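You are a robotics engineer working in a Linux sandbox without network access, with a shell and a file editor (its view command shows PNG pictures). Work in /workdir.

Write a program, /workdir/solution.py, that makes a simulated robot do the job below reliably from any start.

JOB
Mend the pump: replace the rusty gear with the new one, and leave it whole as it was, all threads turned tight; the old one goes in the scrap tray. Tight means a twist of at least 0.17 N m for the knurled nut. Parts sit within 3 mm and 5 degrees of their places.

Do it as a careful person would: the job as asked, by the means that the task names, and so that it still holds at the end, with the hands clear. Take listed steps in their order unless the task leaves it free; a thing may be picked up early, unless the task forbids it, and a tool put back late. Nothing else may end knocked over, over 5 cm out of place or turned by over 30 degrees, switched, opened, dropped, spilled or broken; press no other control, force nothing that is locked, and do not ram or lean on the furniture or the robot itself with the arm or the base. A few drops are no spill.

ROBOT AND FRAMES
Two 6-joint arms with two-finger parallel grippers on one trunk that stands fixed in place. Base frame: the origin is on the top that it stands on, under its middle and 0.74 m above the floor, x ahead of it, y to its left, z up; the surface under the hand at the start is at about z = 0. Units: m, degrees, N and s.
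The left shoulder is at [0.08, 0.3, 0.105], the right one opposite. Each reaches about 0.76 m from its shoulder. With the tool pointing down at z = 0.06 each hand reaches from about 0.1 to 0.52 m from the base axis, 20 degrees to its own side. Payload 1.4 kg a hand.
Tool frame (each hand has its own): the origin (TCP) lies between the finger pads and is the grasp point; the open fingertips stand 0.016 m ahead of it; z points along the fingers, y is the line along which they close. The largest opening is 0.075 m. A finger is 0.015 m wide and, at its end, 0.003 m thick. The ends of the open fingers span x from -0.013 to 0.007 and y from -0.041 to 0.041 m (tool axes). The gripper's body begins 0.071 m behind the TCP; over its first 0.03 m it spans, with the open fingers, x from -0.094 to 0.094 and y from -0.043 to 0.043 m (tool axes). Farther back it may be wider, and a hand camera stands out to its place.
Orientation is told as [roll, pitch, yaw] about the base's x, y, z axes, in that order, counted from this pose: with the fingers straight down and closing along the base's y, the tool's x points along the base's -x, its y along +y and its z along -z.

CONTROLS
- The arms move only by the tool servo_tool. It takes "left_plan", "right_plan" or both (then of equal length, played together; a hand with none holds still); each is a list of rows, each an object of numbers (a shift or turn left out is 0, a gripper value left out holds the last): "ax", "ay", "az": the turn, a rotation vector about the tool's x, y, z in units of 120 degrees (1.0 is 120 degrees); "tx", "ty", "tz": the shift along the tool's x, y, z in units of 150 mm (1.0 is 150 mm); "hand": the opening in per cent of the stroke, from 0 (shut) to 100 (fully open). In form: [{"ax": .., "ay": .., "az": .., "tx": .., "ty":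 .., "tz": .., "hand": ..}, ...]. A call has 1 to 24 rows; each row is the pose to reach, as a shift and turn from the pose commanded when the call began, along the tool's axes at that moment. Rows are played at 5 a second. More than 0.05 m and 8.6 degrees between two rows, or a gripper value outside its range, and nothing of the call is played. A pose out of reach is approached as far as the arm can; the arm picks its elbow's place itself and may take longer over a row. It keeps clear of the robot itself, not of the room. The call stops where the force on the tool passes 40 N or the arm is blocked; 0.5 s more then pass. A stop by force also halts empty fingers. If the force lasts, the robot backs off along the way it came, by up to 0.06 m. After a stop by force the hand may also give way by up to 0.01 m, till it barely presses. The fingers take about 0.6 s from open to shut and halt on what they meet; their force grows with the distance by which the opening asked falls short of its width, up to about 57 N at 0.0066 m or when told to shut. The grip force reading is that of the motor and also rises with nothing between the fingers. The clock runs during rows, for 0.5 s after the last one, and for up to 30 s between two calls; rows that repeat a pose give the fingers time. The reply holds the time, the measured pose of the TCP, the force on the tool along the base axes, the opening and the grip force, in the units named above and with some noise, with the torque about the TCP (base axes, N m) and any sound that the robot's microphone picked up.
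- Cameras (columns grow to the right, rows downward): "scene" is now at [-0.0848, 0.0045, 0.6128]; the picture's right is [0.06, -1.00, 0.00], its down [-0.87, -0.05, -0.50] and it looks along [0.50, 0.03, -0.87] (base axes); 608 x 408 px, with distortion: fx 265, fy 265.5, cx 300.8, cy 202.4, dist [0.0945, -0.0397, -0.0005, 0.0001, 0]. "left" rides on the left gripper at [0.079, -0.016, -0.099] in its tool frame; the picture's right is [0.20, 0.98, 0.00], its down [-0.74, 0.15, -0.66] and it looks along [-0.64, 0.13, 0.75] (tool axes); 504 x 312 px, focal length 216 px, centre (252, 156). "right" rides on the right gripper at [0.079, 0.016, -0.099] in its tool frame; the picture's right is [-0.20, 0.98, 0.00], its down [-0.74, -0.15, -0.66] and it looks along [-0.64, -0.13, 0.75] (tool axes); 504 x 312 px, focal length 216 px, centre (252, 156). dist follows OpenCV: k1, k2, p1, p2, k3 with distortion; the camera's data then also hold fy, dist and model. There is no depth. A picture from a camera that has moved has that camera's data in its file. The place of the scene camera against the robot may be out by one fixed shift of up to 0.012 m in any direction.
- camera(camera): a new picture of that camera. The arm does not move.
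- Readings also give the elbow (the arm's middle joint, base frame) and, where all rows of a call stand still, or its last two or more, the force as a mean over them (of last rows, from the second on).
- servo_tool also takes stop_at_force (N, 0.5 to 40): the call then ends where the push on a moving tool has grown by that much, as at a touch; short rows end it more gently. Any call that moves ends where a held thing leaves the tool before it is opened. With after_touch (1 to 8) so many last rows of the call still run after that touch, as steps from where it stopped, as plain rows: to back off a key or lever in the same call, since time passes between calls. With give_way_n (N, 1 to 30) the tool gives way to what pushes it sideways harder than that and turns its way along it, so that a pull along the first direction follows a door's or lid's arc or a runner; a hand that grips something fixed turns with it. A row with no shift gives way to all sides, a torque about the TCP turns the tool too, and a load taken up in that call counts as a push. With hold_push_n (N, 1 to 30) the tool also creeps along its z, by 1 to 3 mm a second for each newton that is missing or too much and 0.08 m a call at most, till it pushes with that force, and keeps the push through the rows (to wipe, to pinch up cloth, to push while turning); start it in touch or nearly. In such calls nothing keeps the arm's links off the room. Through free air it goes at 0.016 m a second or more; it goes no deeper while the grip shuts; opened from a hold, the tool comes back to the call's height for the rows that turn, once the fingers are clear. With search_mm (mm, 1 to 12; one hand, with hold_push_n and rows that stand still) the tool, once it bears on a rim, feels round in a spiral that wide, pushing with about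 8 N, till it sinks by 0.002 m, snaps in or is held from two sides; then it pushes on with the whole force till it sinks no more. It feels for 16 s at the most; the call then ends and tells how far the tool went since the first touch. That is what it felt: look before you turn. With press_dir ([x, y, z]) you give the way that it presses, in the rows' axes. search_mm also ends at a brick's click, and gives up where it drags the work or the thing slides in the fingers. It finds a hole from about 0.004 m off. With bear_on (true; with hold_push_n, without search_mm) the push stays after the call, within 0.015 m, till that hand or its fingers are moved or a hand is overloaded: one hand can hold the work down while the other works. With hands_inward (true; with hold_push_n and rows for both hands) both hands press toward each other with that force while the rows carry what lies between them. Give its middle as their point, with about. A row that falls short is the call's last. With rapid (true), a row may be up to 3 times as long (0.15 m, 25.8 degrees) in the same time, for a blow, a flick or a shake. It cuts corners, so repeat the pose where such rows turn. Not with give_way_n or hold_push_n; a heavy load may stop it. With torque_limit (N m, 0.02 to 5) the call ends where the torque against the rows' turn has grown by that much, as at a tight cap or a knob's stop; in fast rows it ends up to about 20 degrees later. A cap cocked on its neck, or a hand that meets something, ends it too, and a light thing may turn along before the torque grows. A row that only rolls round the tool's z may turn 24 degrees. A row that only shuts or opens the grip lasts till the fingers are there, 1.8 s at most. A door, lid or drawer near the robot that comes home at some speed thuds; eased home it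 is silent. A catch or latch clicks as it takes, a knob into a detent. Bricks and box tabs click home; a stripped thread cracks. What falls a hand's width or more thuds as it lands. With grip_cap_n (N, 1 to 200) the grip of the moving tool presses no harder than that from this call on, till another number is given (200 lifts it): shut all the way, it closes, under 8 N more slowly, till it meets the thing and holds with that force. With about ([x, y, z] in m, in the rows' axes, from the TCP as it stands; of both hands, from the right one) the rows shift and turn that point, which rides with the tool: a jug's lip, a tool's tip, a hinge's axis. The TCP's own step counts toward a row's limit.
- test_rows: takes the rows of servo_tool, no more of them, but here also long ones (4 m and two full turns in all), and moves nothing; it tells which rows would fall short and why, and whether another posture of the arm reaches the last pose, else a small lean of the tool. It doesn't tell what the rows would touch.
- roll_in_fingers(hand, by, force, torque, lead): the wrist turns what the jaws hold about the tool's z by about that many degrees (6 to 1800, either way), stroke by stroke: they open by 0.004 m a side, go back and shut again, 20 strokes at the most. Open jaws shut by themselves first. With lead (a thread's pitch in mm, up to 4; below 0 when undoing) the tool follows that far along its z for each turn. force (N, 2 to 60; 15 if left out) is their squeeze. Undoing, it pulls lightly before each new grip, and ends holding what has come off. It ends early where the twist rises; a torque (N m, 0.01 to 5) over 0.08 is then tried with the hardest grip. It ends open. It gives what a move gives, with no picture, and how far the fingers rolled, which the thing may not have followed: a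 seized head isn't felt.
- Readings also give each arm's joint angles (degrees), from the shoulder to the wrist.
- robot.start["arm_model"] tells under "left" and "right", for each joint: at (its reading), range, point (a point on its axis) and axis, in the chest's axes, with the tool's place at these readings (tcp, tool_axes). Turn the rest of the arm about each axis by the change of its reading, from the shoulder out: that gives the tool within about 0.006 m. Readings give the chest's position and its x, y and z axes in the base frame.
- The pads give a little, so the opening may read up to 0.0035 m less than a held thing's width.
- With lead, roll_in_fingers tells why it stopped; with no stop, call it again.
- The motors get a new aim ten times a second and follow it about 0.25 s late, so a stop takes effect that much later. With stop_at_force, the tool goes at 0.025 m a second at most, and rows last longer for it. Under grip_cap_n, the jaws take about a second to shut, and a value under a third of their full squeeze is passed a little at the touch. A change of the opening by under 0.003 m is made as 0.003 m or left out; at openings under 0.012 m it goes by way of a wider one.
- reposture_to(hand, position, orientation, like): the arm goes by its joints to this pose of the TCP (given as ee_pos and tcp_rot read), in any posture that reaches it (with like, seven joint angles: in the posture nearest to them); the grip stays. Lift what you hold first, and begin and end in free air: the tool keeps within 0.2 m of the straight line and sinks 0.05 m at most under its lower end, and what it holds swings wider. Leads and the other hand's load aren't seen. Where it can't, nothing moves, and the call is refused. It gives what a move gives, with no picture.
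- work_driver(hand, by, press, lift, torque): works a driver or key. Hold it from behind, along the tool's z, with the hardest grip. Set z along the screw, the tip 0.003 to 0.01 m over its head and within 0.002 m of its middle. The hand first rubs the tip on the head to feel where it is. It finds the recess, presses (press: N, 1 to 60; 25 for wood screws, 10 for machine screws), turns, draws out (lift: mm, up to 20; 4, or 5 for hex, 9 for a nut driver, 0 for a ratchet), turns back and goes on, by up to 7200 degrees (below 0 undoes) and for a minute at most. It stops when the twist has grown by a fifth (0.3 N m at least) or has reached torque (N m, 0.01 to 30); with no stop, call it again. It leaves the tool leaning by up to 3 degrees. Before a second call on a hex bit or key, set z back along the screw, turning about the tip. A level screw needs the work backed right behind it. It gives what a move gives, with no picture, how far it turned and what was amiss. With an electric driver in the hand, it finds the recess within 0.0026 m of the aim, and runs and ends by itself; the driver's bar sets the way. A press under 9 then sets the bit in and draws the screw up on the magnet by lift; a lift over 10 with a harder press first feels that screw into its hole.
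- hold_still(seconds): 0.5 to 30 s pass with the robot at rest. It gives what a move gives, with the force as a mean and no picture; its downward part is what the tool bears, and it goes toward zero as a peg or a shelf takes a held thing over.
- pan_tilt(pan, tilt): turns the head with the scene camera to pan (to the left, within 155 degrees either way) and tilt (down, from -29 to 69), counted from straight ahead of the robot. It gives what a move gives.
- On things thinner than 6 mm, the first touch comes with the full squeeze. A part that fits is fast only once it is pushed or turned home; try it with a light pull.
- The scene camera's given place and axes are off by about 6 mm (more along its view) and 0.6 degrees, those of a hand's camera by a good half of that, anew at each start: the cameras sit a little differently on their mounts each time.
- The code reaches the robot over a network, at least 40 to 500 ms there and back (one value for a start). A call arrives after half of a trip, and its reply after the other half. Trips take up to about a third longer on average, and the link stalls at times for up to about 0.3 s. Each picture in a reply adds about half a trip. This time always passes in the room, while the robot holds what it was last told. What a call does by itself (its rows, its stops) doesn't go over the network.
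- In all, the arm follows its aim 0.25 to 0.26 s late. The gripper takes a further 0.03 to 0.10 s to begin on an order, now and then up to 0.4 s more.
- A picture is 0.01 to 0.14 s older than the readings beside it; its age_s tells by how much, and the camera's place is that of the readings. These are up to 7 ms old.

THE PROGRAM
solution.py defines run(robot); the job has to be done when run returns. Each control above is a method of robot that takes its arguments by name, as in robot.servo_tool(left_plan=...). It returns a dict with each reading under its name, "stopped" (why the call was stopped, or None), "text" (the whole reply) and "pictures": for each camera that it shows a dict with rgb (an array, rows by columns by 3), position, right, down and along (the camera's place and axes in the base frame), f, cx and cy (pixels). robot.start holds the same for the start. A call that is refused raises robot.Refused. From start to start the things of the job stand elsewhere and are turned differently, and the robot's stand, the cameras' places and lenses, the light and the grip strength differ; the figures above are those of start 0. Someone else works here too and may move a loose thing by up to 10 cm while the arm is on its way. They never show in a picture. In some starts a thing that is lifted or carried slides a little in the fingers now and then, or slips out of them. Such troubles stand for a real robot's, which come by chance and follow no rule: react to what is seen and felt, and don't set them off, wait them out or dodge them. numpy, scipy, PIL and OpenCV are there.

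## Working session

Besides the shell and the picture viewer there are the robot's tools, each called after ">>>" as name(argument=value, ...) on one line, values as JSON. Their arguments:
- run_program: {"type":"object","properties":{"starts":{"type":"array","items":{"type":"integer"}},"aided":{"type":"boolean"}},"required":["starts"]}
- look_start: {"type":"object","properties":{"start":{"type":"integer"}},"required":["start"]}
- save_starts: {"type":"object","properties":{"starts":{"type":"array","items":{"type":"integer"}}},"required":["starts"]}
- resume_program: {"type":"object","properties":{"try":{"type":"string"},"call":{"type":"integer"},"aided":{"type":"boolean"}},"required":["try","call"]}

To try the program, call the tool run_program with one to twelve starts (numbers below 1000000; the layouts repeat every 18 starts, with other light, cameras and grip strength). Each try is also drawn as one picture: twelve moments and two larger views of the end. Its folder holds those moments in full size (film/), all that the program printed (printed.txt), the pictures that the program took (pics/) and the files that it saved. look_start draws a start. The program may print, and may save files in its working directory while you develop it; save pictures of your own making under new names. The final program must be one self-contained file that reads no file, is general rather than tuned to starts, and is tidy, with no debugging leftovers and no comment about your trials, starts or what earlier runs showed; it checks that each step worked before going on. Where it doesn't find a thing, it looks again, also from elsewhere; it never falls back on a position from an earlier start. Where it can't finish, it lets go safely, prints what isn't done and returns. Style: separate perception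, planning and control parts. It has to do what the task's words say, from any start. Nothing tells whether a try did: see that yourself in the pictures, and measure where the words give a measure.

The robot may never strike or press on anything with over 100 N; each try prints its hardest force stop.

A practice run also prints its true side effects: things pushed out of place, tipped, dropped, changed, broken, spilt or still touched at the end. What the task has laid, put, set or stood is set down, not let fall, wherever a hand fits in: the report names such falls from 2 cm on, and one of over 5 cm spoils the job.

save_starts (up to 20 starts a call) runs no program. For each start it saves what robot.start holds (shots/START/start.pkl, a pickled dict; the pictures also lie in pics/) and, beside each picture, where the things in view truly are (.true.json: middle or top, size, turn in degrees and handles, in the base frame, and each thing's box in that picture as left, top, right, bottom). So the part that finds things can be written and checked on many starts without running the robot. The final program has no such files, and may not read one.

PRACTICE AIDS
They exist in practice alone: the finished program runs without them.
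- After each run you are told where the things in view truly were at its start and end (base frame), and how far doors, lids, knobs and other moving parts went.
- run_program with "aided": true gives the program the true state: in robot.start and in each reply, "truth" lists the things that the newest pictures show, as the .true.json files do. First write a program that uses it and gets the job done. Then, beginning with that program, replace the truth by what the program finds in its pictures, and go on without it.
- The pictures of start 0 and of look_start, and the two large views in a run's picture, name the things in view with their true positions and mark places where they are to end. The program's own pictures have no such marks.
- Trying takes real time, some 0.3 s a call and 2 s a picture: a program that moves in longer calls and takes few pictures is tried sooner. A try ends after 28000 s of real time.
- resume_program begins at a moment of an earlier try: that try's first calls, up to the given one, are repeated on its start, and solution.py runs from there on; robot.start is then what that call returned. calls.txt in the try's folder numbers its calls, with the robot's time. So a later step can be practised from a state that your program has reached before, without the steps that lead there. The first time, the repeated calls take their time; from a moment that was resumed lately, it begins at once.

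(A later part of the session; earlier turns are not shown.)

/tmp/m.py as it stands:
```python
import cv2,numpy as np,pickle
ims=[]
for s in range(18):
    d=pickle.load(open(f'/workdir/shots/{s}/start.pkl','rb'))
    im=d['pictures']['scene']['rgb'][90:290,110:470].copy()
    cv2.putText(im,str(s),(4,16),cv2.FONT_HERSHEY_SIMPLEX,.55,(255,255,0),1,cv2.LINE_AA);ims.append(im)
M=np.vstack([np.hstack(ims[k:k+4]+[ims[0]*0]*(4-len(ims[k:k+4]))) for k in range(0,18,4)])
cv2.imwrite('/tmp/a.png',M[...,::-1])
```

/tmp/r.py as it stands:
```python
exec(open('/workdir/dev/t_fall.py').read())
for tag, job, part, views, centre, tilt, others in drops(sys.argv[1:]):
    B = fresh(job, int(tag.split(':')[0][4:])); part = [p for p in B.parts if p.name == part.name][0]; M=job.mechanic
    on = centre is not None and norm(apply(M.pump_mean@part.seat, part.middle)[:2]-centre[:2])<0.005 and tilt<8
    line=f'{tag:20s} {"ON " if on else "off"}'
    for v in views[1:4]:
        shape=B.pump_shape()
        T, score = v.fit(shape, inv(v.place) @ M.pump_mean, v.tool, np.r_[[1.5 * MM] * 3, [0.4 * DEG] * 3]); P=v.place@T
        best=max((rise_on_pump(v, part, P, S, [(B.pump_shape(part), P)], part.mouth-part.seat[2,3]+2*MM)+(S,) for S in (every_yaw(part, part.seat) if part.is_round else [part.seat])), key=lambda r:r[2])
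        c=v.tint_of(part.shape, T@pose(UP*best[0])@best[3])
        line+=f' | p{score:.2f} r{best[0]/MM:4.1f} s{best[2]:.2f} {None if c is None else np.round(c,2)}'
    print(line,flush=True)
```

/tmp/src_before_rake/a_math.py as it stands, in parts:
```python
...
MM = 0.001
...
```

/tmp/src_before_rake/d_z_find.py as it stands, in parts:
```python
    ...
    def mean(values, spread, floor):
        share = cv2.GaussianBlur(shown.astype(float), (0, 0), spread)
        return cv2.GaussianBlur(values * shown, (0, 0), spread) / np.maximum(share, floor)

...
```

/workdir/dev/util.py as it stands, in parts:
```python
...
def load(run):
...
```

```bash
cd /workdir && cat > dev/unrest_eval.py <<'EOF'
import sys, pickle, glob
sys.argv = sys.argv[:1]
src = ''.join(open(f).read() for f in sorted(glob.glob('/workdir/src/*.py')))
def log(*a): pass
exec(src)
rows = pickle.load(open('/tmp/b1.pkl','rb')) + pickle.load(open('/tmp/b2.pkl','rb'))
def tilt(T): return np.degrees(np.arccos(np.clip(T[2,2],-1,1)))
def make(hang=4.5, sunk=4.5, k=3, rel=False, feet=3, bonus=0.0):
    def f(p):
        P, below, around = p['P'], p['below'], p['around']
        base = around.min() if rel else max(around.min(), 0)
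        ft = cv2.convexHull((P[around < base + feet*MM, :2]/MM).astype(np.float32))
        over = -cv2.pointPolygonTest(ft, (P.mean(0)[:2]/MM).tolist(), True)*MM
        u = k*max(0, below.min()-hang*MM, -around.min()-sunk*MM) + np.clip(over, 0, 10*MM)
        t = tilt(p['T']); t = min(t, 180-t)
        return u + bonus*MM*min(t/15, 1)
    return f
def judge(f, show=False):
    ok = n = 0
    for r in rows:
        if not r['poses']: continue
        key = 'm15' if r['two'] else 'm35'
        best = max(r['poses'], key=lambda p: p[key] - f(p))
        t, tt = tilt(best['T']), r['truth'][4]
        if r['two']: t, tt = min(t,180-t), min(tt,180-tt)
        good = abs(t-tt) < 14
        n += 1; ok += good
        if show and not good: print(r['run'], r['call'], r['name'], 'truth', np.round(r['truth']), 'got %.0f' % t, 'worth %.2f' % ((best['m15']-f(best))/r['evidence']), 'below %.1f around %.1f' % (best['below'].min()/MM, best['around'].min()/MM))
    return ok, n
print(judge(make(), True))
for kw in [dict(), dict(sunk=3), dict(sunk=2.5), dict(sunk=2), dict(rel=True), dict(rel=True, sunk=3), dict(rel=True, feet=2), dict(rel=True, feet=2, sunk=3), dict(bonus=3), dict(bonus=6), dict(bonus=3, sunk=3), dict(bonus=3, sunk=3, rel=True), dict(bonus=6, sunk=3, rel=True), dict(hang=3, sunk=3)]:
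    print(kw, judge(make(**kw)))
EOF
OMP_NUM_THREADS=1 python3 dev/unrest_eval.py
```

```text
043_start50 334 first nut truth [241. 155.   0. -31.  90.] got 111 worth 0.97 below -4.5 around -4.5
043_start53 307 first nut truth [280. 164.   8. -30. 180.] got 29 worth 1.53 below -3.4 around -3.4
043_start53 317 first nut truth [280. 164.   8. -30. 180.] got 29 worth 1.51 below -3.2 around -3.2
040_start42 80 sprocket truth [403. 164.   0. 125.   0.] got 63 worth 1.04 below -0.5 around -4.2
037_start42 35 sprocket truth [405. 155.   0. 126.   0.] got 66 worth 0.81 below -0.4 around -4.4
030_start21 190 second nut truth [224.  92.   0.  58.   0.] got 73 worth 1.78 below -2.6 around -2.6
(np.int64(100), 106)
{} (np.int64(100), 106)
{'sunk': 3} (np.int64(100), 106)
{'sunk': 2.5} (np.int64(101), 106)
{'sunk': 2} (np.int64(101), 106)
{'rel': True} (np.int64(100), 106)
{'rel': True, 'sunk': 3} (np.int64(100), 106)
{'rel': True, 'feet': 2} (np.int64(100), 106)
{'rel': True, 'feet': 2, 'sunk': 3} (np.int64(100), 106)
{'bonus': 3} (np.int64(101), 106)
{'bonus': 6} (np.int64(101), 106)
{'bonus': 3, 'sunk': 3} (np.int64(101), 106)
{'bonus': 3, 'sunk': 3, 'rel': True} (np.int64(101), 106)
{'bonus': 6, 'sunk': 3, 'rel': True} (np.int64(101), 106)
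{'hang': 3, 'sunk': 3} (np.int64(100), 106)
```

```bash
cd /workdir && cat >> dev/unrest_eval.py <<'EOF'
for kw in [dict(sunk=2.5), dict(bonus=3), dict(bonus=6, sunk=3), dict(bonus=10, sunk=3)]:
    print(kw); judge(make(**kw), True)
f = make()
for r in rows:
    if r['run'] == '043_start53' or (r['run'], r['call']) in [('030_start21', 190)]:
        print(r['run'], r['call'], r['truth'])
        for p in sorted(r['poses'], key=lambda p: f(p) - p['m35'])[:5]:
            print('   tilt %.0f m15 %.1f m35 %.1f unrest %.1f below %.1f' % (tilt(p['T']), p['m15']/MM, p['m35']/MM, f(p)/MM, p['below'].min()/MM), np.round(p['P'].mean(0)/MM))
EOF
OMP_NUM_THREADS=1 python3 dev/unrest_eval.py | tail -75
```

```text
043_start50 334 first nut truth [241. 155.   0. -31.  90.] got 111 worth 0.97 below -4.5 around -4.5
043_start53 307 first nut truth [280. 164.   8. -30. 180.] got 29 worth 1.53 below -3.4 around -3.4
043_start53 317 first nut truth [280. 164.   8. -30. 180.] got 29 worth 1.51 below -3.2 around -3.2
040_start42 80 sprocket truth [403. 164.   0. 125.   0.] got 63 worth 1.04 below -0.5 around -4.2
037_start42 35 sprocket truth [405. 155.   0. 126.   0.] got 66 worth 0.81 below -0.4 around -4.4
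030_start21 190 second nut truth [224.  92.   0.  58.   0.] got 73 worth 1.78 below -2.6 around -2.6
(np.int64(100), 106)
{} (np.int64(100), 106)
{'sunk': 3} (np.int64(100), 106)
{'sunk': 2.5} (np.int64(101), 106)
{'sunk': 2} (np.int64(101), 106)
{'rel': True} (np.int64(100), 106)
{'rel': True, 'sunk': 3} (np.int64(100), 106)
{'rel': True, 'feet': 2} (np.int64(100), 106)
{'rel': True, 'feet': 2, 'sunk': 3} (np.int64(100), 106)
{'bonus': 3} (np.int64(101), 106)
{'bonus': 6} (np.int64(101), 106)
{'bonus': 3, 'sunk': 3} (np.int64(101), 106)
{'bonus': 3, 'sunk': 3, 'rel': True} (np.int64(101), 106)
{'bonus': 6, 'sunk': 3, 'rel': True} (np.int64(101), 106)
{'hang': 3, 'sunk': 3} (np.int64(100), 106)
{'sunk': 2.5}
043_start50 334 first nut truth [241. 155.   0. -31.  90.] got 111 worth 0.80 below -4.5 around -4.5
043_start53 317 first nut truth [280. 164.   8. -30. 180.] got 29 worth 1.44 below -3.2 around -3.2
040_start42 80 sprocket truth [403. 164.   0. 125.   0.] got 63 worth 0.92 below -0.5 around -4.2
037_start42 35 sprocket truth [405. 155.   0. 126.   0.] got 66 worth 0.69 below -0.4 around -4.4
030_start21 190 second nut truth [224.  92.   0.  58.   0.] got 73 worth 1.78 below -2.6 around -2.6
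{'bonus': 3}
043_start50 334 first nut truth [241. 155.   0. -31.  90.] got 111 worth 0.89 below -4.5 around -4.5
043_start53 317 first nut truth [280. 164.   8. -30. 180.] got 29 worth 1.42 below -3.2 around -3.2
040_start42 80 sprocket truth [403. 164.   0. 125.   0.] got 63 worth 0.97 below -0.5 around -4.2
037_start42 35 sprocket truth [405. 155.   0. 126.   0.] got 66 worth 0.74 below -0.4 around -4.4
030_start21 190 second nut truth [224.  92.   0.  58.   0.] got 73 worth 1.69 below -2.6 around -2.6
{'bonus': 6, 'sunk': 3}
043_start50 334 first nut truth [241. 155.   0. -31.  90.] got 111 worth 0.67 below -4.5 around -4.5
043_start53 317 first nut truth [280. 164.   8. -30. 180.] got 29 worth 1.31 below -3.2 around -3.2
040_start42 80 sprocket truth [403. 164.   0. 125.   0.] got 63 worth 0.82 below -0.5 around -4.2
037_start42 35 sprocket truth [405. 155.   0. 126.   0.] got 66 worth 0.59 below -0.4 around -4.4
030_start21 190 second nut truth [224.  92.   0.  58.   0.] got 73 worth 1.60 below -2.6 around -2.6
{'bonus': 10, 'sunk': 3}
043_start50 334 first nut truth [241. 155.   0. -31.  90.] got 111 worth 0.55 below -4.5 around -4.5
043_start53 317 first nut truth [280. 164.   8. -30. 180.] got 29 worth 1.19 below -3.2 around -3.2
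040_start42 80 sprocket truth [403. 164.   0. 125.   0.] got 63 worth 0.74 below -0.5 around -4.2
037_start42 35 sprocket truth [405. 155.   0. 126.   0.] got 66 worth 0.50 below -0.4 around -4.4
030_start21 190 second nut truth [224.  92.   0.  58.   0.] got 73 worth 1.49 below -2.6 around -2.6
043_start53 72 [247. 160.   0.  63.   0.]
   tilt 1 m15 73.4 m35 28.7 unrest 0.0 below -0.6 [247. 162.  13.]
   tilt 1 m15 73.2 m35 28.6 unrest 0.0 below -0.6 [247. 162.  13.]
   tilt 1 m15 72.1 m35 27.7 unrest 0.0 below -0.6 [247. 162.  13.]
   tilt 1 m15 71.9 m35 27.5 unrest 0.0 below -0.6 [247. 162.  13.]
   tilt 1 m15 71.7 m35 27.1 unrest 0.0 below -0.6 [247. 162.  13.]
043_start53 297 [280. 164.   8. -30. 180.]
   tilt 177 m15 56.7 m35 15.1 unrest 0.0 below 0.7 [280. 167.  19.]
   tilt 177 m15 56.3 m35 14.7 unrest 0.0 below 0.7 [280. 167.  19.]
   tilt 25 m15 54.0 m35 14.5 unrest 0.0 below -3.3 [283. 167.  15.]
   tilt 24 m15 53.3 m35 14.1 unrest 0.0 below -3.3 [282. 167.  15.]
   tilt 25 m15 53.5 m35 14.0 unrest 0.0 below -3.1 [282. 168.  15.]
043_start53 307 [280. 164.   8. -30. 180.]
   tilt 29 m15 52.2 m35 17.0 unrest 0.0 below -3.4 [284. 167.  16.]
   tilt 28 m15 53.8 m35 16.4 unrest 0.0 below -3.2 [284. 166.  14.]
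   tilt 179 m15 54.7 m35 14.7 unrest 0.0 below 1.3 [280. 166.  19.]
   tilt 179 m15 54.1 m35 14.3 unrest 0.0 below 1.3 [280. 166.  19.]
   tilt 29 m15 49.3 m35 14.2 unrest 0.0 below -3.4 [284. 167.  16.]
043_start53 317 [280. 164.   8. -30. 180.]
   tilt 29 m15 51.2 m35 15.3 unrest 0.0 below -3.2 [284. 167.  15.]
   tilt 29 m15 51.1 m35 15.2 unrest 0.0 below -3.2 [284. 167.  15.]
   tilt 29 m15 51.7 m35 14.7 unrest 0.0 below -3.2 [284. 167.  14.]
   tilt 29 m15 49.7 m35 13.5 unrest 0.0 below -3.3 [284. 167.  15.]
   tilt 29 m15 49.6 m35 13.3 unrest 0.0 below -3.3 [284. 167.  14.]
030_start21 190 [224.  92.   0.  58.   0.]
   tilt 73 m15 60.6 m35 21.2 unrest 0.0 below -2.6 [242. 106.  11.]
   tilt 73 m15 59.6 m35 20.1 unrest 0.0 below -2.6 [242. 106.  11.]
   tilt 122 m15 29.5 m35 -9.0 unrest 0.0 below -2.3 [246.  95.  16.]
   tilt 122 m15 29.5 m35 -9.0 unrest 0.0 below -2.3 [246.  95.  16.]
   tilt 122 m15 24.6 m35 -14.2 unrest 0.0 below -2.3 [246.  95.  16.]
```

```bash
cd /workdir && cat dev/r.py && cat dev/hooks.py && cat dev/m.py && (time OMP_NUM_THREADS=1 timeout 560 python3 dev/fake.py "range(9)" > /tmp/f1.txt 2>&1 & OMP_NUM_THREADS=1 timeout 560 python3 dev/fake.py "range(9,18)" > /tmp/f2.txt 2>&1; wait); tail -30 /tmp/f1.txt /tmp/f2.txt
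```

```text
def main(robot):
    global _robot
    left = robot.start.get('left_ee_pos')
    run, cp, name = ('039_start42', 't4', 'sprocket') if 'left hand would fall short' not in robot.start else ('035_start62', 't3', 'first nut')
    job = restore(robot, run, cp); _robot = robot
    for p in job.bench.parts:
        fresh = [q for q in Bench().parts if q.name == p.name][0]
        for k, v in vars(fresh).items():
            if k not in vars(p): setattr(p, k, v)
    M, s = job.mechanic, [p for p in job.bench.parts if p.name == name][0]
    job.bench.robot = [(robot_shape(M.idle.reply, [M.idle.side]), np.eye(4))]
    def go(): M.fetch(s); M.park(s)
    log(run, job.attempt(Step('fetch', go, s)))
def _last_truth(robot):
    for e in reversed(robot.log):
        if e[0] == 'camera': return e[2].get('truth') or []
    return []
_NAMES = {'rusty gear': 'rusty gear', 'new gear': 'new gear', 'wear plate': 'wear plate', 'cover': 'cover', 'first nut': 'nut', 'second nut': 'nut', 'sprocket': 'sprocket', 'scrap tray': 'scrap tray', 'ribbed rest': 'rest'}
def truth_of(M, thing):
    return 'T:' + ' '.join(f"({t['centre'][0]*1e3:.0f},{t['centre'][1]*1e3:.0f},{t['foot_top_z'][0]*1e3:.0f} y{t['yaw']:.0f} t{t['tilt']})" for t in _last_truth(M.robot) if _NAMES.get(thing.name, '?') in t['name'] and 'centre' in t)
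def check_held(M, view):
    T = inv(M.bench.pump.place) @ M.hand.pose @ M.hold
    log('   held at', T[:3, 3] / MM, tilt_of(T) / DEG, 'hold', M.hold[:3, 3] / MM, truth_of(M, M.held))
DROPS = {'chance': 0.0, 'left': 0, 'rng': None, 'only': None}
def inject(M, path):
    """Dev only: lets the load fall on the way, to practise the recovery."""
    D = DROPS
    if not M.held or D['left'] <= 0 or D['rng'].random() > D['chance'] or (D['only'] and M.held.name not in D['only']): return
    D['left'] -= 1; H = M.hand
    k = int(D['rng'].integers(0, len(path))); k = min(k, int(D['rng'].integers(0, len(path)))) if D['rng'].random() < 0.3 else k
    log('INJECT', M.held.name, k, len(path))
    rows = path[:k + 2]
    H.follow(rows + rows[-1:], {max(0, k - 1): H.opening + 12 * MM, len(rows): 0})
    M.check_hold()
    raise Trouble('injected, but caught again')
def on_trouble(job, step, trouble):
    import traceback
    job.n_troubles = getattr(job, 'n_troubles', 0) + 1
    log('TROUBLE', job.n_troubles, step.name, '|', trouble, '|', ' > '.join(f.name for f in traceback.extract_tb(trouble.__traceback__)[1:]))
    if not isinstance(trouble, Trouble): log('CRASH', ''.join(traceback.format_exception(trouble)))
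    checkpoint(job.mechanic.robot, f't{job.n_troubles}', job)
    if job.n_troubles > 24: raise RuntimeError('too many troubles')
def play(robot, job, first=0, last=99, recover=False):
    global _robot; _robot = robot
    import time, traceback
    for k, step in enumerate(job.steps()):
        if first <= k <= last:
            log('=====', k, step.name, 'clock', job.mechanic.hand.reply['clock'], 'cpu', round(time.process_time())); job.at = k
            try:
                if recover and k == first:
                    action = step.action
                    def once(state=[0]):
                        state[0] += 1
                        if state[0] == 1: raise Trouble('resumed')
                        action()
                    step = step._replace(action=once)
                ok = job.attempt(step)
            except Exception:
                log('CRASH', traceback.format_exc()); raise
            if not ok:
                log('GIVE UP', step.name); print('GIVE UP', step.name); job.let_go_safely(); return
            checkpoint(robot, str(k + 1), job)
    log('DONE', job.mechanic.hand.reply['clock']); print('DONE')
def resume(robot, run, cp, last=None):
    job = restore(robot, run, cp)
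    for p in job.bench.parts:
        fresh = [q for q in Bench().parts if q.name == p.name][0]
        for k, v in vars(fresh).items():
            if k in ('marked', 'evidence', 'pinches') and not job.mechanic.held is p or k not in vars(p): setattr(p, k, v)
        p.pinch = p.pinches[0] if job.mechanic.held is not p else p.pinch
        if getattr(p, 'last_at', None) is not None: p.last_place = pose(p.last_at)
    trouble = cp.startswith('t'); first = job.at if trouble else int(cp)
    play(robot, job, first, first if last is None else last, recover=trouble)
    return job
def main(robot):
    seed = int(abs(robot.start['left_force'][0] * 1e3 + robot.start['left_ee_pos'][2] * 1e6))
    DROPS.update(chance=0.2, left=3, rng=np.random.default_rng(seed))
    play(robot, Job(robot))
real	0m48.074s
user	0m47.497s
sys	0m0.222s
tail: option used in invalid context -- 3
```

```bash
cd /workdir && tail -n 25 /tmp/f1.txt | cut -c1-220; tail -n 25 /tmp/f2.txt | cut -c1-220
```

```text
0 15r/0.1s [224, 150, 0] 0 [180, 180] [236, 90, 0] 0 [180, 180] [176, 102, 0] 0 [324, 381, 17] 0 [404, 381, 17] 0 tray 12 27r/0.2s | new g p0 z37.5 l0 o27 -24 | wear  p0 z9.8 l0 o72 -90 | cover p0 z18.8 l0 o66 -90 | firs
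1 5r/0.0s [224, 150, 0] 0 [180, 180] [236, 90, 0] 0 [180, 180] [176, 102, 0] 0 [343, 391, 17] -1 [422, 390, 17] -1 tray 0 22r/0.2s | new g p0 z37.5 l0 o27 -51 | wear  p0 z9.8 l0 o72 -90 | cover p0 z18.8 l0 o66 -90 | firs
2 11r/0.0s [224, 150, 0] 0 [180, 180] [236, 90, 0] 0 [180, 180] [176, 102, 0] 0 [335, 399, 17] 0 [415, 399, 17] 0 tray 12 27r/0.2s | new g p0 z37.5 l0 o27 -45 | wear  p0 z9.8 l0 o72 -90 | cover p0 z18.8 l0 o66 -90 | firs
3 14r/0.2s [224, 150, 0] 0 [180, 180] [236, 90, 0] 0 [180, 180] [176, 102, 0] 0 [340, 383, 17] 0 [420, 382, 17] 0 tray 12 27r/0.2s | new g p0 z37.5 l0 o27 -24 | wear  p0 z9.8 l0 o72 -90 | cover p0 z18.8 l0 o66 -90 | firs
4 7r/0.0s [176, 126, 0] 0 [180, 180] [188, 66, 0] 135 [180, 180] [152, 30, 0] 0 [284, 389, 17] 179 [364, 388, 17] 179 tray 0 22r/0.2s | new g p0 z41.6 l0 o27 -30 | wear  p0 z9.8 l0 o72 -90 | cover p0 z18.8 l0 o66 -90 | f
5 8r/0.0s [224, 150, 0] 0 [180, 180] [236, 90, 0] 0 [180, 180] [176, 102, 0] 0 [346, 378, 17] 0 [426, 378, 17] 0 tray 12 27r/0.2s | new g p0 z37.5 l0 o27 -51 | wear  p0 z9.8 l0 o72 -90 | cover p0 z18.8 l0 o66 -90 | first
6 15r/0.1s [176, 126, 0] 0 [180, 180] [188, 66, 0] 135 [180, 180] [152, 30, 0] 0 [295, 388, 17] 0 [375, 388, 17] 0 tray 8 27r/0.3s | new g p0 z37.5 l0 o27 -24 | wear  p0 z9.8 l0 o72 -90 | cover p0 z18.8 l0 o66 -90 | firs
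7 13r/0.1s [176, 126, 0] 0 [180, 180] [188, 66, 0] 135 [180, 180] [152, 30, 0] 0 [281, 393, 17] 1 [361, 394, 17] 1 tray 4 27r/0.3s | new g p0 z37.5 l0 o27 -24 | wear  p0 z9.8 l0 o72 -90 | cover p0 z18.8 l0 o66 -90 | firs
8 7r/0.0s [224, 150, 0] 0 [180, 180] [236, 90, 0] 0 [180, 180] [176, 102, 0] 0 [333, 388, 17] 0 [413, 388, 17] 0 tray 12 27r/0.2s | new g p0 z37.5 l0 o27 -36 | wear  p0 z9.8 l0 o72 -90 | cover p0 z18.8 l0 o66 -90 | first
9 17r/0.3s [224, 54, 0] 0 [180, 180] [236, -6, 0] 135 [180, 90] [236, 114, 0] 0 [345, 296, 17] 0 [425, 296, 17] 0 tray 28 26r/0.2s | new g p1 z20.8 l0 o50 NOSEAT | wear  p0 z9.8 l0 o72 -90 | cover p0 z18.8 l0 o66 -90 | f
10 14r/0.2s [224, 150, 0] 0 [180, 180] [236, 90, 0] 0 [180, 180] [176, 102, 0] 0 [325, 384, 17] 0 [405, 384, 17] 0 tray 8 27r/0.3s | new g p0 z37.5 l0 o27 -45 | wear  p0 z9.8 l0 o72 -90 | cover p0 z18.8 l0 o66 -90 | firs
11 12r/0.0s [224, 150, 0] 0 [180, 180] [236, 90, 0] 0 [180, 180] [176, 102, 0] 0 [322, 399, 17] 1 [402, 400, 17] 1 tray 8 27r/0.2s | new g p0 z37.5 l0 o27 -24 | wear  p0 z9.8 l0 o72 -90 | cover p0 z18.8 l0 o66 -90 | firs
12 12r/0.0s [224, 90, 0] 0 [180, 180] [236, -30, 0] -90 [180, 90] [164, 78, 0] -45 [334, 291, 17] 0 [414, 291, 17] 0 tray 8 26r/0.2s | new g p0 z37.5 l0 o27 -24 | wear  p0 z9.8 l0 o72 -90 | cover p0 z18.8 l0 o66 -90 | fi
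13 15r/0.3s [224, 150, 0] 0 [180, 180] [236, 90, 0] 0 [180, 180] [176, 102, 0] 0 [328, 373, 17] 180 [408, 373, 17] 180 tray 8 27r/0.3s | new g p0 z37.5 l0 o27 -24 | wear  p0 z9.8 l0 o72 -90 | cover p0 z18.8 l0 o66 -90 | 
14 12r/0.0s [224, 150, 0] 0 [180, 180] [236, 90, 0] 0 [180, 180] [176, 102, 0] 0 [330, 378, 17] -1 [410, 377, 17] -1 tray 12 27r/0.2s | new g p0 z37.5 l0 o27 -24 | wear  p0 z9.8 l0 o72 -90 | cover p0 z18.8 l0 o66 -90 | f
15 16r/0.3s [224, 102, 0] 0 [180, 180] [236, 42, 0] 0 [180, 180] [236, 162, 0] 0 [327, 337, 17] 0 [407, 337, 17] 0 tray 20 26r/0.2s | new g p0 z37.5 l0 o27 -24 | wear  p0 z9.8 l0 o72 -90 | cover p0 z18.8 l0 o66 -90 | fir
16 9r/0.0s [224, 66, 0] 0 [180, 180] [236, 186, 0] 0 [180, 180] [164, 78, 0] 0 [337, 393, 17] 0 [417, 394, 17] 0 tray 8 27r/0.3s | new g p0 z37.5 l0 o27 -45 | wear  p0 z9.8 l0 o72 -90 | cover p0 z18.8 l0 o66 -90 | first 
17 15r/0.3s [224, 102, 0] 0 [180, 180] [236, 42, 0] 0 [180, 180] [236, 162, 0] 0 [337, 336, 17] 0 [417, 337, 17] 0 tray 20 26r/0.2s | new g p0 z37.5 l0 o27 -24 | wear  p0 z9.8 l0 o72 -90 | cover p0 z18.8 l0 o66 -90 | fir
```

```bash
cd /workdir && cat src/g_plan.py src/h1_carrier.py
```

```text
# ======================================================================================
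# Planning: routes, grips and free spots
# ======================================================================================

HOVER = 21 * MM         # from a grip back to where the fingertips are clear of the part
SHALLOWEST = 14.6 * MM  # how far ahead of the TCP the fingers can still hold something
FORK = 12 * MM          # the opening with which the fingertips push a part

Grip = namedtuple('Grip', 'tool pinch opening')


def clearance(movers, bodies, limit):
    """About how near the moving (shape, pose) pairs come to the standing ones, `limit` at most."""
    for shape, T in movers:
        for other, place in bodies:
            between = inv(place) @ T
            limit = other.distance(apply(between, shape.skin), limit)
            limit = shape.distance(apply(inv(between), other.skin), limit)
    return limit


def lowest(movers):
    return min(apply(T, shape.corners)[:, 2].min() for shape, T in movers)


def gripper_at(tool, opening):
    return [(gripper_shape(round(opening, 3)), tool)]


def distance_to(thing, points):
    """From points (x, y) to the thing's footprint."""
    corners = apply(inv(level(thing.place)) @ thing.place, thing.shape.corners)[:, :2]
    local = (np.asarray(points) - thing.place[:2, 3]) @ spin(yaw_of(thing.place))[:2, :2]
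    return np.linalg.norm(np.maximum(0, np.maximum(corners.min(0) - local, local - corners.max(0))), axis=-1)


def above(T, height):
    """The pose raised to this height, and moved out of the nooks at the mast and the arms' feet."""
    outward = sum(unit(away) * max(0, 0.15 - norm(away)) for away in T[:2, 3] - COLUMNS)
    return moved(T, (*outward, max(0, height - T[2, 3])))


def lean_of(hold):
    """The angle between the fingers and the downward axis of a part that is held so."""
    return np.pi - tilt_of(hold)


class Planner:
    MARGIN = 11 * MM        # kept from everything on the way
    CRUISE = 42 * MM        # the hand and its load stay this far above the bench, over what may have been moved there

    def __init__(self, hand, bench):
        self.hand, self.bench = hand, bench

    def route(self, target, load, opening):
        """Joint angles, row by row, that lead up, across and down to the target."""
        hand, here = self.hand, self.hand.pose
        carried = gripper_at(np.eye(4), max(opening, hand.opening)) + load
        bodies = self.bench.bodies()
        floor = self.CRUISE if norm((target - here)[:2, 3]) > 25 * MM else 5 * MM
        pace = np.array([0.03, 7 * DEG]) if load else np.array([0.045, 16 * DEG])

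        def is_clear(angles, margin):
            movers = [(shape, hand.pose_at(angles) @ T) for shape, T in carried]
            return lowest(movers) > floor and clearance(movers, bodies, margin) >= margin

        margins = (2.5 * self.MARGIN,) * any(part.is_lost for part in self.bench.parts) + (self.MARGIN, 3 * MM)
        for margin, height in itertools.product(margins, np.arange(0.03, 0.21, 0.008)):
            tops = above(here, height), above(target, height)
            first, last = (hand.eased(T) for T in tops)
            if first is None or last is None or not is_clear(first, margin) or not is_clear(last, margin):
                continue
            change = gap(*tops)
            count = int(max(norm(change[:3]) / pace[0], np.abs(last - first).max() / pace[1], norm(change[3:]) / pace[1])) + 1
            if all(is_clear(angles, margin) for angles in np.linspace(first, last, 2 * count + 3)[1:-1]):
                even = np.linspace(0, 1, int(1.3 * count) + 2)
                across = [first + (last - first) * share for share in (1 - np.cos(np.pi * even)) / 4 + even / 2]
                up, down = ([] if is_near(*ends, 1 * MM, np.pi) else hand.line(*ends, 0.07, ease=True)
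                            for ends in ((here, tops[0]), (tops[1], target)))
                return up + across + across[-1:] * bool(down) + down
        raise Trouble('there is no clear way for the hand')

    def has_route(self, target, opening):
        with suppress(Trouble):
            return bool(self.route(target, [], opening))
        return False

    def is_free(self, tool, opening, without, margin):
        """Whether the gripper fits in at this pose."""
        movers = gripper_at(tool, opening)
        return (lowest(movers) > -6 * MM and min(apply(tool, loft.rings)[..., 2].min() for loft in PALM) > 5 * MM
                and clearance(movers, self.bench.bodies(without), margin) >= margin)

    def viewpoint(self, point, side=0, distance=0.11):
        """A pose from which the hand's camera sees what is round this point, from so many degrees to one side; None if
        there is none."""
        hand, chain = self.hand, self.hand.chain
        leans = (-45, -25) if norm(point[:2] - chain.foot) < 0.17 else (0, 30)
        for lean, farther, turned in itertools.product(leans, (0, 0.03, 0.06), (0, -20, 20, -45, 45, -90, 90)):
            tool = chain.leaned(pointing_down(point, chain.bearing(point) + (side + turned) * DEG), lean * DEG)
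            angles = hand.eased(tool @ pose([0.02, 0, -distance - farther]), point, 3 * DEG)
            if angles is not None:
                tool = hand.pose_at(angles)
                if self.is_free(tool, STROKE, None, self.MARGIN + 3 * MM) and hand.clears_body(tool):
                    return tool
        return None

    def over_pump(self, turned, height, back):
        """A pose for looking at the whole pump."""
        centre = self.bench.pump.place[:3, 3] * (1, 1, 0)
        return pointing_down(centre + UP * height, self.hand.chain.bearing(centre) + turned * DEG) @ pose([back, 0, 0])

    # ---- at the pump

    def mounted_grip(self, part, pinch, pitches=(0,)):
        """The grip, in the pump's frame, that takes a mounted part, with the first of these pitches that will do."""
        hand, point = self.hand, apply(part.seat, pinch.point) + UP * part.rise
        turns = (0, 180, 30, -30, 150, -150, 60, -60) if part.is_round else (0, 180)
        for pitch, turned in itertools.product(pitches, turns):
            tool = backed(pointing_down(point, part.approach + turned * DEG, pitch * DEG), pinch.depth)
            T = self.bench.pump.place @ tool
            if (hand.reaches(T, 4 * DEG) and hand.reaches(moved(T, UP * (part.mouth - part.seat[2, 3] - part.rise + 4 * MM)))
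                    and all(self.is_free(backed(T, back), pinch.snug, part, 1 * MM) for back in (0, HOVER))):
                return Grip(tool, pinch, pinch.snug)
        raise Trouble(f'the {part.name} is out of reach')

    def seating(self, part, pinch, hold, approach):
        """The pose in the pump's frame in which the part, held so, can be put in with the tool's heading nearest to
        `approach`. None if it cannot be put in with this hold."""
        hand, pump = self.hand, self.bench.pump.place
        if lean_of(hold) > 5 * DEG or pinch.width != part.pinch.width or (not part.period and norm(hold[:2, 3]) > 3.5 * MM):
            return None
        seats = [part.seat @ spin(k * part.key) for k in range(round(360 * DEG / part.key))]
        for seat in sorted(seats, key=lambda seat: abs(wrap(heading(seat @ inv(hold)) - approach))):
            tool = pump @ seat @ inv(hold)
            if (hand.reaches(tool, 4 * DEG) and hand.reaches(moved(tool, UP * (part.mouth - seat[2, 3] + 5 * MM)))
                    and self.is_free(moved(tool, UP * 1.5 * MM), pinch.snug, part, 1.5 * MM)):
                return seat
        return None

    def stroke(self, centre, low, high):
        """The widest range of headings, half a turn at most, through which the tool can turn about a stud."""
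        hand = self.hand
        yaws = hand.chain.bearing(centre[:3, 3]) - yaw_of(centre) + np.arange(-110, 111, 10) * DEG
        good = [all(hand.reaches(centre @ pointing_down(UP * z, yaw)) for z in (low, high)) for yaw in yaws]
        for span in range(18, 2, -1):
            firsts = [k for k in range(len(yaws) - span) if all(good[k:k + span + 1])]
            if firsts:
                first = firsts[len(firsts) // 2]
                return yaws[first], yaws[first + span]
        raise Trouble('the hand cannot turn at the nut')

    # ---- taking a loose part

    def pinch_poses(self, part):
        """(cost, lean, pinch, tool pose with the TCP at the pinch's point) for all the ways to close the fingers on the
        part as it lies. The less they lean against its axis, the more nearly upright it can be set down."""
        place, down = part.place, -part.place[:3, 2]
        wanted = yaw_of(place) + part.approach if part.key > 100 * DEG else self.hand.chain.bearing(place[:3, 3])
        yaws = np.arctan2(-place[2, 0], place[2, 1]) + np.arange(0, 360, 15) * DEG if part.is_round else np.array([0, np.pi])
        for rank, pinch in enumerate(part.pinches):
            lines = np.array([UP, -UP]) if pinch.axis == 'z' else np.c_[np.cos(yaws), np.sin(yaws), 0 * yaws]
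            for line in lines @ place[:3, :3].T:
                if abs(line[2]) > np.sin(50 * DEG):
                    continue
                ahead = unit(line * line[2] - UP)
                square = pose(apply(place, pinch.point), np.c_[np.cross(line, ahead), line, ahead])
                best = round(np.clip(np.arctan2(down @ square[:3, 0], down @ ahead) / DEG, -45, 45))
                for pitch in np.unique([best, 0, 12, -12, 24, -24, 33, -33, 41, -41, 47, -47]) * DEG:
                    tool = square @ pose(rotation=turn([0, pitch, 0]))
                    lean = angle_between(tool[:3, 2], down)
                    lean = min(lean, np.pi - lean) if part.two_faced else lean
                    slant = 0.6 * abs(np.arcsin(line[2])) + 0.15 * abs(pitch)
                    yield lean + slant + 6 * DEG * rank + 0.05 * abs(wrap(heading(tool) - wanted)), lean, pinch, tool

    def fitted_grip(self, part, pinch, tool, opening, margin):
        """The grip with the fingers as deep as there is room for them; None if there is no room or no reach. At the
        edges of a flat part they may press on the bench, and hold with their corners when they lean."""
        hand, bottom = self.hand, lowest([(part.shape, part.place)])
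        floor, shallowest = (bottom if bottom < 5 * MM else 0) + 0.3 * MM, SHALLOWEST
        if pinch.axis == 'x' and not part.is_round:
            floor, shallowest = floor - 2 * MM, shallowest + 4 * MM * norm(np.cross(tool[:3, 2], part.place[:3, 2]))
        deepest = max(pinch.depth, (floor - lowest(gripper_at(tool, pinch.width + 4 * MM))) / -tool[2, 2])
        if deepest > shallowest or not hand.reaches(backed(tool, deepest), 3 * DEG):
            return None
        for depth in np.linspace(deepest, shallowest, 3):
            T = backed(tool, depth)
            if (clearance(gripper_at(T, pinch.width + 4 * MM), [(part.shape, part.place)], 1 * MM) > 0
                    and self.is_free(moved(T, UP * margin), opening, part, margin)
                    and self.is_free(moved(T, UP * margin), pinch.width, part, 1 * MM)):
                way_in = all(self.is_free(backed(T, back), opening, part, 1 * MM) for back in np.array([0.5, 1, 2]) * HOVER)
                return Grip(T, pinch, opening) if way_in and hand.reaches(backed(T, HOVER)) and hand.clears_body(T) else None
        return None

    def grips(self, part, most_lean=np.pi):
        """The grips in which the hand can take the part where it lies; the handiest first."""
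        options = [(cost + extra * DEG, pinch, tool, opening, margin * MM)
                   for cost, lean, pinch, tool in self.pinch_poses(part)
                   if lean <= most_lean and not any(is_near(tool, bad, 30 * MM, 20 * DEG) for bad in part.bad_grips)
                   for extra, opening, margin in ((0, pinch.wide, 5), (20, pinch.wide, 1), (30, pinch.snug, 1))]
        options.sort(key=lambda option: option[0])
        return filter(None, (self.fitted_grip(part, *option[1:]) for option in options))

    def best_grip(self, part, for_pump):
        """For the pump, that is one in which the part can be put in, if there is any. None if there is no grip at all."""
        suited = (grip for grip in (self.grips(part, 4 * DEG) if for_pump else ())
                  if self.seating(part, grip.pinch, inv(grip.tool) @ part.place, part.approach) is not None)
        grips = itertools.islice(itertools.chain(suited, self.grips(part)), 15)
        return next((grip for grip in grips if self.has_route(backed(grip.tool, 2 * HOVER), grip.opening)), None)

    def ways_out(self, part):
        """Level shifts along which a part can slide to where there is a grip for it; the shortest first."""
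        place, bodies = part.place, self.bench.bodies(part)

        def room(shift):
            return clearance([(part.shape, moved(place, shift))], bodies, 0.0)

        def has_grip(shift):
            part.place = moved(place, shift)
            grip, part.place = next(self.grips(part), None), place
            return grip is not None

        for length, way in itertools.product((0.06, 0.12), circle(1, 24)):
            shift = np.r_[way, 0] * length
            if all(room(share * shift) > room(0) - 2 * MM for share in np.linspace(0.1, 1, 7)) and has_grip(0.6 * shift):
                yield shift

    def shoves(self, part, shift):
        """The tool's first and last poses for pushing a part so far with the fingertips; the most upright first."""
        hand, skin, middle = self.hand, apply(part.place, part.shape.skin), apply(part.place, part.middle)
        behind = middle + unit(shift) * (((skin - middle) @ unit(shift)).min() - 13 * MM)

        def will_do(T, without=None):
            return hand.reaches(T, 3 * DEG) and self.is_free(T, FORK, without, 3 * MM)

        for lean, yaw in itertools.product(sorted(range(-54, 55, 6), key=abs), range(0, 360, 15)):
            first = backed(hand.chain.leaned(pointing_down(behind, yaw * DEG), lean * DEG), 16 * MM)
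            first = moved(first, UP * (0.75 * skin[:, 2].min() + 0.25 * middle[2] - lowest(gripper_at(first, FORK))))
            if (will_do(first) and will_do(backed(first, HOVER))
                    and all(will_do(moved(first, share * shift), part) for share in (1, 0.75, 0.5, 0.25))):
                yield first, moved(first, shift)

    def best_shove(self, part):
        for shift in itertools.islice(self.ways_out(part), 12):
            for first, last in itertools.islice(self.shoves(part, shift), 0, 60, 6):
                if self.hand.clears_body(first) and self.has_route(backed(first, HOVER), FORK):
                    return first, last
        raise Trouble(f'the hand cannot get at the {part.name}')

    # ---- setting a part down

    def free_spots(self, part, space):
        """Points (x, y) on the bench with so much space round the part; the nearest to the pump first."""
        bench = self.bench
        points = GRID[::4, ::4].reshape(-1, 2)
        things = [thing for thing in (bench.pump, bench.leaflet, *bench.loose_things(part)) if thing.place is not None]
        room = np.min([distance_to(thing, points) for thing in things]
                      + [np.linalg.norm(points - point, axis=1) for point in bench.shunned], 0)
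        reach = np.linalg.norm(points - self.hand.chain.foot, axis=1)
        good = (room > part.radius + 24 * MM) & (reach > 0.2) & (reach < 0.39) & (points[:, 0] > 0.13 + part.radius)
        cost = np.linalg.norm(points - bench.pump.place[:2, 3], axis=1) + 0.5 * points[:, 0]
        cost += 5 * np.maximum(0, part.radius + space - room)
        return points[good][np.argsort(cost[good])]

    def rest_slots(self, part):
        bench = self.bench
        if part.is_round or bench.rest.place is None:
            return []
        slots = sorted((bench.rest.place @ pose([x, 0, bench.rest.height]) for x in (-0.04, 0.04)), key=lambda T: T[0, 3])
        return [T @ spin(yaw) for T in slots for yaw in (0, np.pi)
                if all(distance_to(other, T[:2, 3]) > 0.04 for other in bench.loose_parts(part))
                and all(norm(point - T[:2, 3]) > 0.03 for point in bench.shunned)]

    def bench_places(self, part, pinch, hold):
        """Poses in which the part or a fingertip touches the bench: as nearly upright as the wrist may allow and turned
        as in the pump, or else on its side so that the wrist can lean farther the next time."""
        fingers, lean = inv(hold)[:3, 2], lean_of(hold)
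        azimuth = np.arctan2(fingers[1], fingers[0])
        spots = self.free_spots(part, 24 * MM if lean < 25 * DEG else 70 * MM)[:48:3]
        for tilt in np.arange(max(0, lean - 48 * DEG), lean + 1 * DEG, 6 * DEG):
            tipped = pose(rotation=turn(tilt * np.array([-np.sin(azimuth), np.cos(azimuth), 0]))) @ pose(-part.middle)
            height = -lowest([(part.shape, tipped)] + gripper_at(tipped @ inv(hold), pinch.snug))
            for x, y in spots:
                if lean < 25 * DEG:
                    yaws = yaw_of(self.bench.pump.place) + np.array([0, 45, -45, 90, -90, 135, -135, 180]) * DEG
                else:
                    yaws = self.hand.chain.bearing((x, y)) - azimuth + np.array([90, -90, 60, -60, 30, -30, 0]) * DEG
                yield from (pose([x, y, height]) @ spin(yaw) @ tipped for yaw in yaws)

    def parking(self, part, pinch, hold):
        """Where to put the part for the time being, and whether that is on the ribbed rest."""
        hand, slots = self.hand, self.rest_slots(part) if lean_of(hold) < 25 * DEG else []
        for number, place in enumerate(itertools.chain(slots, self.bench_places(part, pinch, hold))):
            tool = place @ inv(hold)
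            if (self.is_free(moved(tool, UP * 2 * MM), pinch.wide, part, 3 * MM) and hand.reaches(tool, 4 * DEG)
                    and hand.reaches(moved(tool, UP * 0.025)) and self.is_free(backed(tool, HOVER), pinch.wide, part, 3 * MM)
                    and hand.clears_body(tool)):
                return place, number < len(slots)
        raise Trouble(f'there is no room to put the {part.name} down')

    def into_tray(self, part, pinch, hold):
        """The tool pose that sets the part on the tray's floor, leaning as little as the reach allows."""
        hand, tray = self.hand, self.bench.tray
        points = [apply(tray.place, [x, y, 0.004]) for x in (-0.03, 0, 0.03) for y in (-0.015, 0, 0.015)]
        points.sort(key=lambda point: norm(point[:2] - hand.chain.foot))
        for lean, point, turned in itertools.product(np.arange(0, 61, 4) * DEG, points[:5], (60, 90, 30, 0, -30, -60)):
            tool = hand.chain.leaned(pointing_down(point, hand.chain.bearing(point) + turned * DEG), lean)
            bottom = lowest([(part.shape, tool @ hold)] + gripper_at(tool, pinch.snug))
            tool = moved(tool, np.r_[(point - apply(tool @ hold, part.middle))[:2], point[2] - bottom])
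            if (hand.reaches(tool, 3 * DEG) and hand.reaches(moved(tool, UP * 0.045))
                    and self.is_free(tool, pinch.wide, part, 8 * MM) and hand.clears_body(tool)):
                return tool
        raise Trouble('the scrap tray is out of reach')


# ======================================================================================
# Control: moving the working hand with its load
# ======================================================================================

class Slipped(Trouble):
    """The held part has left the fingers."""


GOOD_FIT = 0.33         # the least score at which the pump or a held part counts as seen


class Carrier:
    """Moves the working hand, and keeps track of what it holds."""

    def __init__(self, robot):
        self.robot, self.bench = robot, Bench()
        self.hand, self.idle = Hand(robot, 'left'), Hand(robot, 'right')
        self.planner = Planner(self.hand, self.bench)
        self.held = self.pinch = None   # the part in the hand, and how the fingers have it
        self.hold = self.grasp = None   # its pose in the tool frame: as last seen, and as it was taken or has slid

    def look(self):
        """A picture of the hand's camera; it also tells how the held part sits in the fingers."""
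        view = self.hand.look()
        if self.held:
            hold, score = fit_in_hand(view, self.held, self.grasp)
            if score > GOOD_FIT:
                self.hold = hold
                if not is_near(self.grasp, hold, 2.5 * MM, 3.5 * DEG):
                    self.grasp = hold
            view.blockers.append((self.held.shape, view.tool @ self.hold))
            check_held(self, view)  #dev
        return view

    def check_hold(self):
        part = self.held
        if part and self.hand.opening < 0.55 * self.pinch.width - 2 * MM:
            log('SLIPPED', part.name, self.hand.opening, (self.hand.pose @ self.hold)[:3, 3] / MM, brief(self.hand.reply))  #dev
            part.lose(self.hand.pose @ self.hold)
            self.held = None
            raise Slipped(f'the {part.name} slipped from the fingers')

    def move(self, target, speed=0.05, free=True, ease=False):
        whole = self.hand.go(target, speed, free, ease)
        self.check_hold()
        return whole

    def lift(self, height):
        self.move(moved(self.hand.pose, UP * height), 0.035, ease=True)

    def withdraw(self, distance=HOVER):
        self.move(backed(self.hand.pose, distance), ease=True)

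    def travel(self, target, opening=None):
        """Goes over everything to a pose in free air."""
        hand, load = self.hand, [(self.held.shape, self.hold)] if self.held else []
        path = self.planner.route(target, load, hand.opening if opening is None else opening)
        inject(self, path)  #dev
        whole = hand.follow(path, None if opening is None else {min(2, len(path) - 1): opening}, rapid=not load)
        self.check_hold()
        if not whole:
            self.back_off()
            raise Trouble('the hand was stopped on its way')
        hand.find_aim()
        log('travelled', len(path), 'rows', mmdeg(gap(hand.pose, target)))  #dev

    def lower(self, tool, beyond=14 * MM):
        """Goes down to a pose, and so far beyond it, until something bears the load. Returns the height over the pose."""
        hand = self.hand
        height = goal = (hand.pose - tool)[2, 3]
        while goal > -beyond and height < goal + (7 if goal > 0 else 3) * MM:
            goal = max(goal - 14 * MM, -3.5 * MM) if goal > 0 else goal - 4 * MM
            self.move(moved(tool, UP * goal), 0.025, free=False, ease=True)
            height = (hand.pose - tool)[2, 3]
        log('lowered', mmdeg(gap(tool, hand.pose)), hand.force, goal / MM)  #dev
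        return height

    def close_on(self, part, place, grip):
        """Shuts the fingers on a part that is in this pose."""
        hand = self.hand
        if not hand.squeezes:
            hand.grip(0)
        log('closed on', part.name, hand.opening / MM, hand.reply[hand.side + '_finger_force'])  #dev
        if not grip.pinch.fits(hand.opening):
            if not part.mounted:
                part.misses.append(apply(place, part.middle))
                part.lose(place)
            hand.grip(grip.opening)
            raise Trouble(f'the fingers missed the {part.name}')
        hold = inv(hand.pose) @ place
        hold[1, 3] -= apply(hold, grip.pinch.point)[1]
        self.take(part, grip.pinch, hold @ part.turned_over if part.two_faced and hold[2, 2] > 0 else hold)

    def take(self, part, pinch, hold):
        self.held, self.pinch, self.hold, self.grasp = part, pinch, hold, hold
        part.place = None

    def release(self, opening):
        """Stops pushing and opens the fingers. Returns where the part is left."""
        self.hand.relax()
        self.check_hold()
        place, self.held = self.hand.pose @ self.hold, None
        self.hand.grip(opening)
        return place

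    def back_off(self):
        """Ends whatever the hand was at and brings it into free air; a part that is on its pins stays there."""
        hand = self.hand
        hand.relax()
        if self.held and self.held.mounted:
            self.held = None
        if hand.squeezes and not self.held:
            hand.grip(hand.opening + 10 * MM)
        if hand.pose[2, 3] < 0.125:
            (self.lift if self.held else self.withdraw)(HOVER)
        hand.find_aim()
```

```bash
cd /workdir && cat dev/fake.py; head -n 1 /tmp/f2.txt; grep -n "=====\|closed on\|TROUBLE" runs/*_start63/log.txt 2>/dev/null | head; ls runs | grep -E "start(9|27|45|63)$"; python3 - <<'EOF'
import json,glob
for f in glob.glob('/workdir/shots/9/**/*scene*.true.json', recursive=True):
    for t in json.load(open(f)) if isinstance(json.load(open(f)), list) else json.load(open(f)).get('things'):
        print({k:v for k,v in t.items() if k in ('name','centre','yaw','size')})
EOF
```

```text
"""Offline smoke test: an ideal arm, no pictures."""
exec(open('/workdir/dev/ld.py').read())
import time, json
def log(*a): pass
class Fake:
    class Refused(Exception): pass
    def __init__(s,n):
        s.start=pickle.load(open(f'/workdir/shots/{n}/start.pkl','rb')); s.r=dict(s.start); s.C={k:Chain(s.start,k) for k in ('left','right')}
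        s.q={k:np.array(s.start[k+'_joint angles'])[JOINTS]*DEG for k in s.C}; s.log=[]; s.n=0
    def test_rows(s,**kw): return {'text':''}
    def pan_tilt(s,**kw): pass
    def camera(s,**kw): return s.start
    def servo_tool(s,**kw):
        side='left' if 'left_plan' in kw else 'right'; C=s.C[side]; T0=C.forward(s.q[side]); r=dict(s.r)
        for w in kw[side+'_plan']:
            T=T0@pose(np.array([w['tx'],w['ty'],w['tz']])*.15,turn(np.array([w['ax'],w['ay'],w['az']])*120*DEG)); s.q[side]=C.inverse(T,s.q[side])
            if 'hand' in w: r[side+'_opening']=w['hand']*.00075
        a=np.zeros(7); a[JOINTS]=s.q[side]/DEG; r[side+'_joint angles']=a; r[side+'_ee_pos']=T[:3,3]; r[side+'_tcp_rot']=Rotation.from_matrix(T[:3,:3]@TOOL_DOWN).as_euler('xyz',degrees=True)
        r['stopped']=None; r['text']=''; s.r=r; return r
def setup(n):
    R=Fake(n); M=Mechanic(R); M.survey(); B=M.bench
    d={t['name']:t for t in json.load(open(f'/workdir/shots/{n}/pics/000_scene.true.json'))['things'] if 'centre' in t}
    B.new_gear.place=pose(d['new gear']['centre'][:2]+[0]); B.pump.place=B.pump_mean=pose(d['pump cover']['centre'][:2]+[0])
    return M,B,M.planner,M.hand
def tr(M,T,o=None):
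    P,H=M.planner,M.hand; t=time.time(); load=[(M.held.shape,M.hold)] if M.held else []
    p=P.route(T,load,o or H.opening); H.follow(p,{0:o} if o else None); return f'{len(p)}r/{time.time()-t:.1f}s'
if sys.argv[0].endswith('fake.py'):
  for n in eval(sys.argv[1]):
    M,B,P,H=setup(n); out=[n]; t0=time.time()
    out.append(tr(M,P.viewpoint(B.new_gear.place[:3,3])))
    for part in (B.sprocket,*B.nuts,B.cover,B.plate,B.old_gear):
        if part in B.nuts:
            w=[P.stroke(M.stud(part),z,z+.0015) for z in (0,.008)]; out.append([round((b-a)/DEG) for a,b in w]); g=pointing_down(apply(part.seat,part.pinch.tcp),w[-1][1])
        else: g=P.mounted_grip(part,part.pinch).tool
        if part is B.sprocket: P.mounted_grip(part,SPROCKET_HUB)
        if P.viewpoint(apply(B.pump.place@part.seat,part.middle),0,.055) is None: out.append('NOVIEW')
        tr(M,backed(B.pump.place@g,.027),part.pinch.snug); M.take(part,part.pinch,inv(g)@part.seat); part.mounted=False
        H.go(backed(B.pump.place@g,part.mouth-part.seat[2,3]+.004),ease=True)
        if part is B.old_gear:
            T=P.into_tray(part,M.pinch,M.hold); out+=['tray',round(180-tilt_of(T)/DEG),tr(M,moved(T,UP*.045))]
        else:
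            pl,on=P.parking(part,M.pinch,M.hold); out+=[(pl[:3,3]*1e3).round().astype(int).tolist(),round(yaw_of(pl)/DEG)]; tr(M,moved(pl@inv(M.hold),UP*.03)); part.place=pl
        M.held=None; H.go(backed(H.pose,.02),ease=True)
    for part in (B.new_gear,B.plate,B.cover,*B.nuts,B.sprocket):
        t=time.time(); g=P.best_grip(part,True); hold=inv(g.tool)@part.place; s=P.seating(part,g.pinch,hold,part.approach)
        out+=['|',part.name[:5],f'p{part.pinches.index(g.pinch)} z{hold[2,3]*1e3:.1f} l{lean_of(hold)/DEG:.0f} o{g.opening*1e3:.0f}','NOSEAT' if s is None else round(heading(s@inv(hold))/DEG)]
        part.place=None; part.mounted=True
    print(*out,f'{time.time()-t0:.0f}s',flush=True)
9 17r/0.3s [224, 54, 0] 0 [180, 180] [236, -6, 0] 135 [180, 90] [236, 114, 0] 0 [345, 296, 17] 0 [425, 296, 17] 0 tray 28 26r/0.2s | new g p1 z20.8 l0 o50 NOSEAT | wear  p0 z9.8 l0 o72 -90 | cover p0 z18.8 l0 o66 -90 | first p0 z28.0 l0 o40 60 | secon p0 z28.0 l0 o40 60 | sproc p0 z16.3 l0 o50 -90 6s
023_start9
025_start9
027_start27
028_start9
030_start27
031_start63
043_start45
{'name': 'new gear', 'centre': [0.286, -0.159, 0.018], 'size': [0.036, 0.034, 0.035], 'yaw': 51.0}
{'name': 'brass wear plate', 'centre': [0.34, 0.05, 0.049], 'size': [0.126, 0.056, 0.005], 'yaw': -90.0}
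{'name': 'pump cover', 'centre': [0.34, 0.05, 0.062], 'size': [0.126, 0.05, 0.022], 'yaw': -90.0}
{'name': 'knurled nut', 'centre': [0.34, 0.1, 0.073], 'size': [0.024, 0.024, 0.024], 'yaw': -90.0}
{'name': 'knurled nut', 'centre': [0.34, 0.0, 0.073], 'size': [0.024, 0.024, 0.024], 'yaw': -90.0}
{'name': 'drive sprocket', 'centre': [0.34, 0.065, 0.079], 'size': [0.034, 0.034, 0.011], 'yaw': -90.0}
{'name': 'scrap tray', 'size': [0.108, 0.138], 'yaw': -90.0}
{'name': 'ribbed rest', 'centre': [0.37, 0.285, 0.009], 'size': [0.11, 0.16, 0.017], 'yaw': -90.0}
{'name': 'scrap tray', 'centre': [0.36, -0.26, 0.015], 'size': [0.12, 0.15, 0.03], 'yaw': -90.0}
{'name': 'leaflet', 'centre': [0.623, 0.087, 0.133], 'size': [0.42, 0.193, 0.265], 'yaw': -91.0}
```

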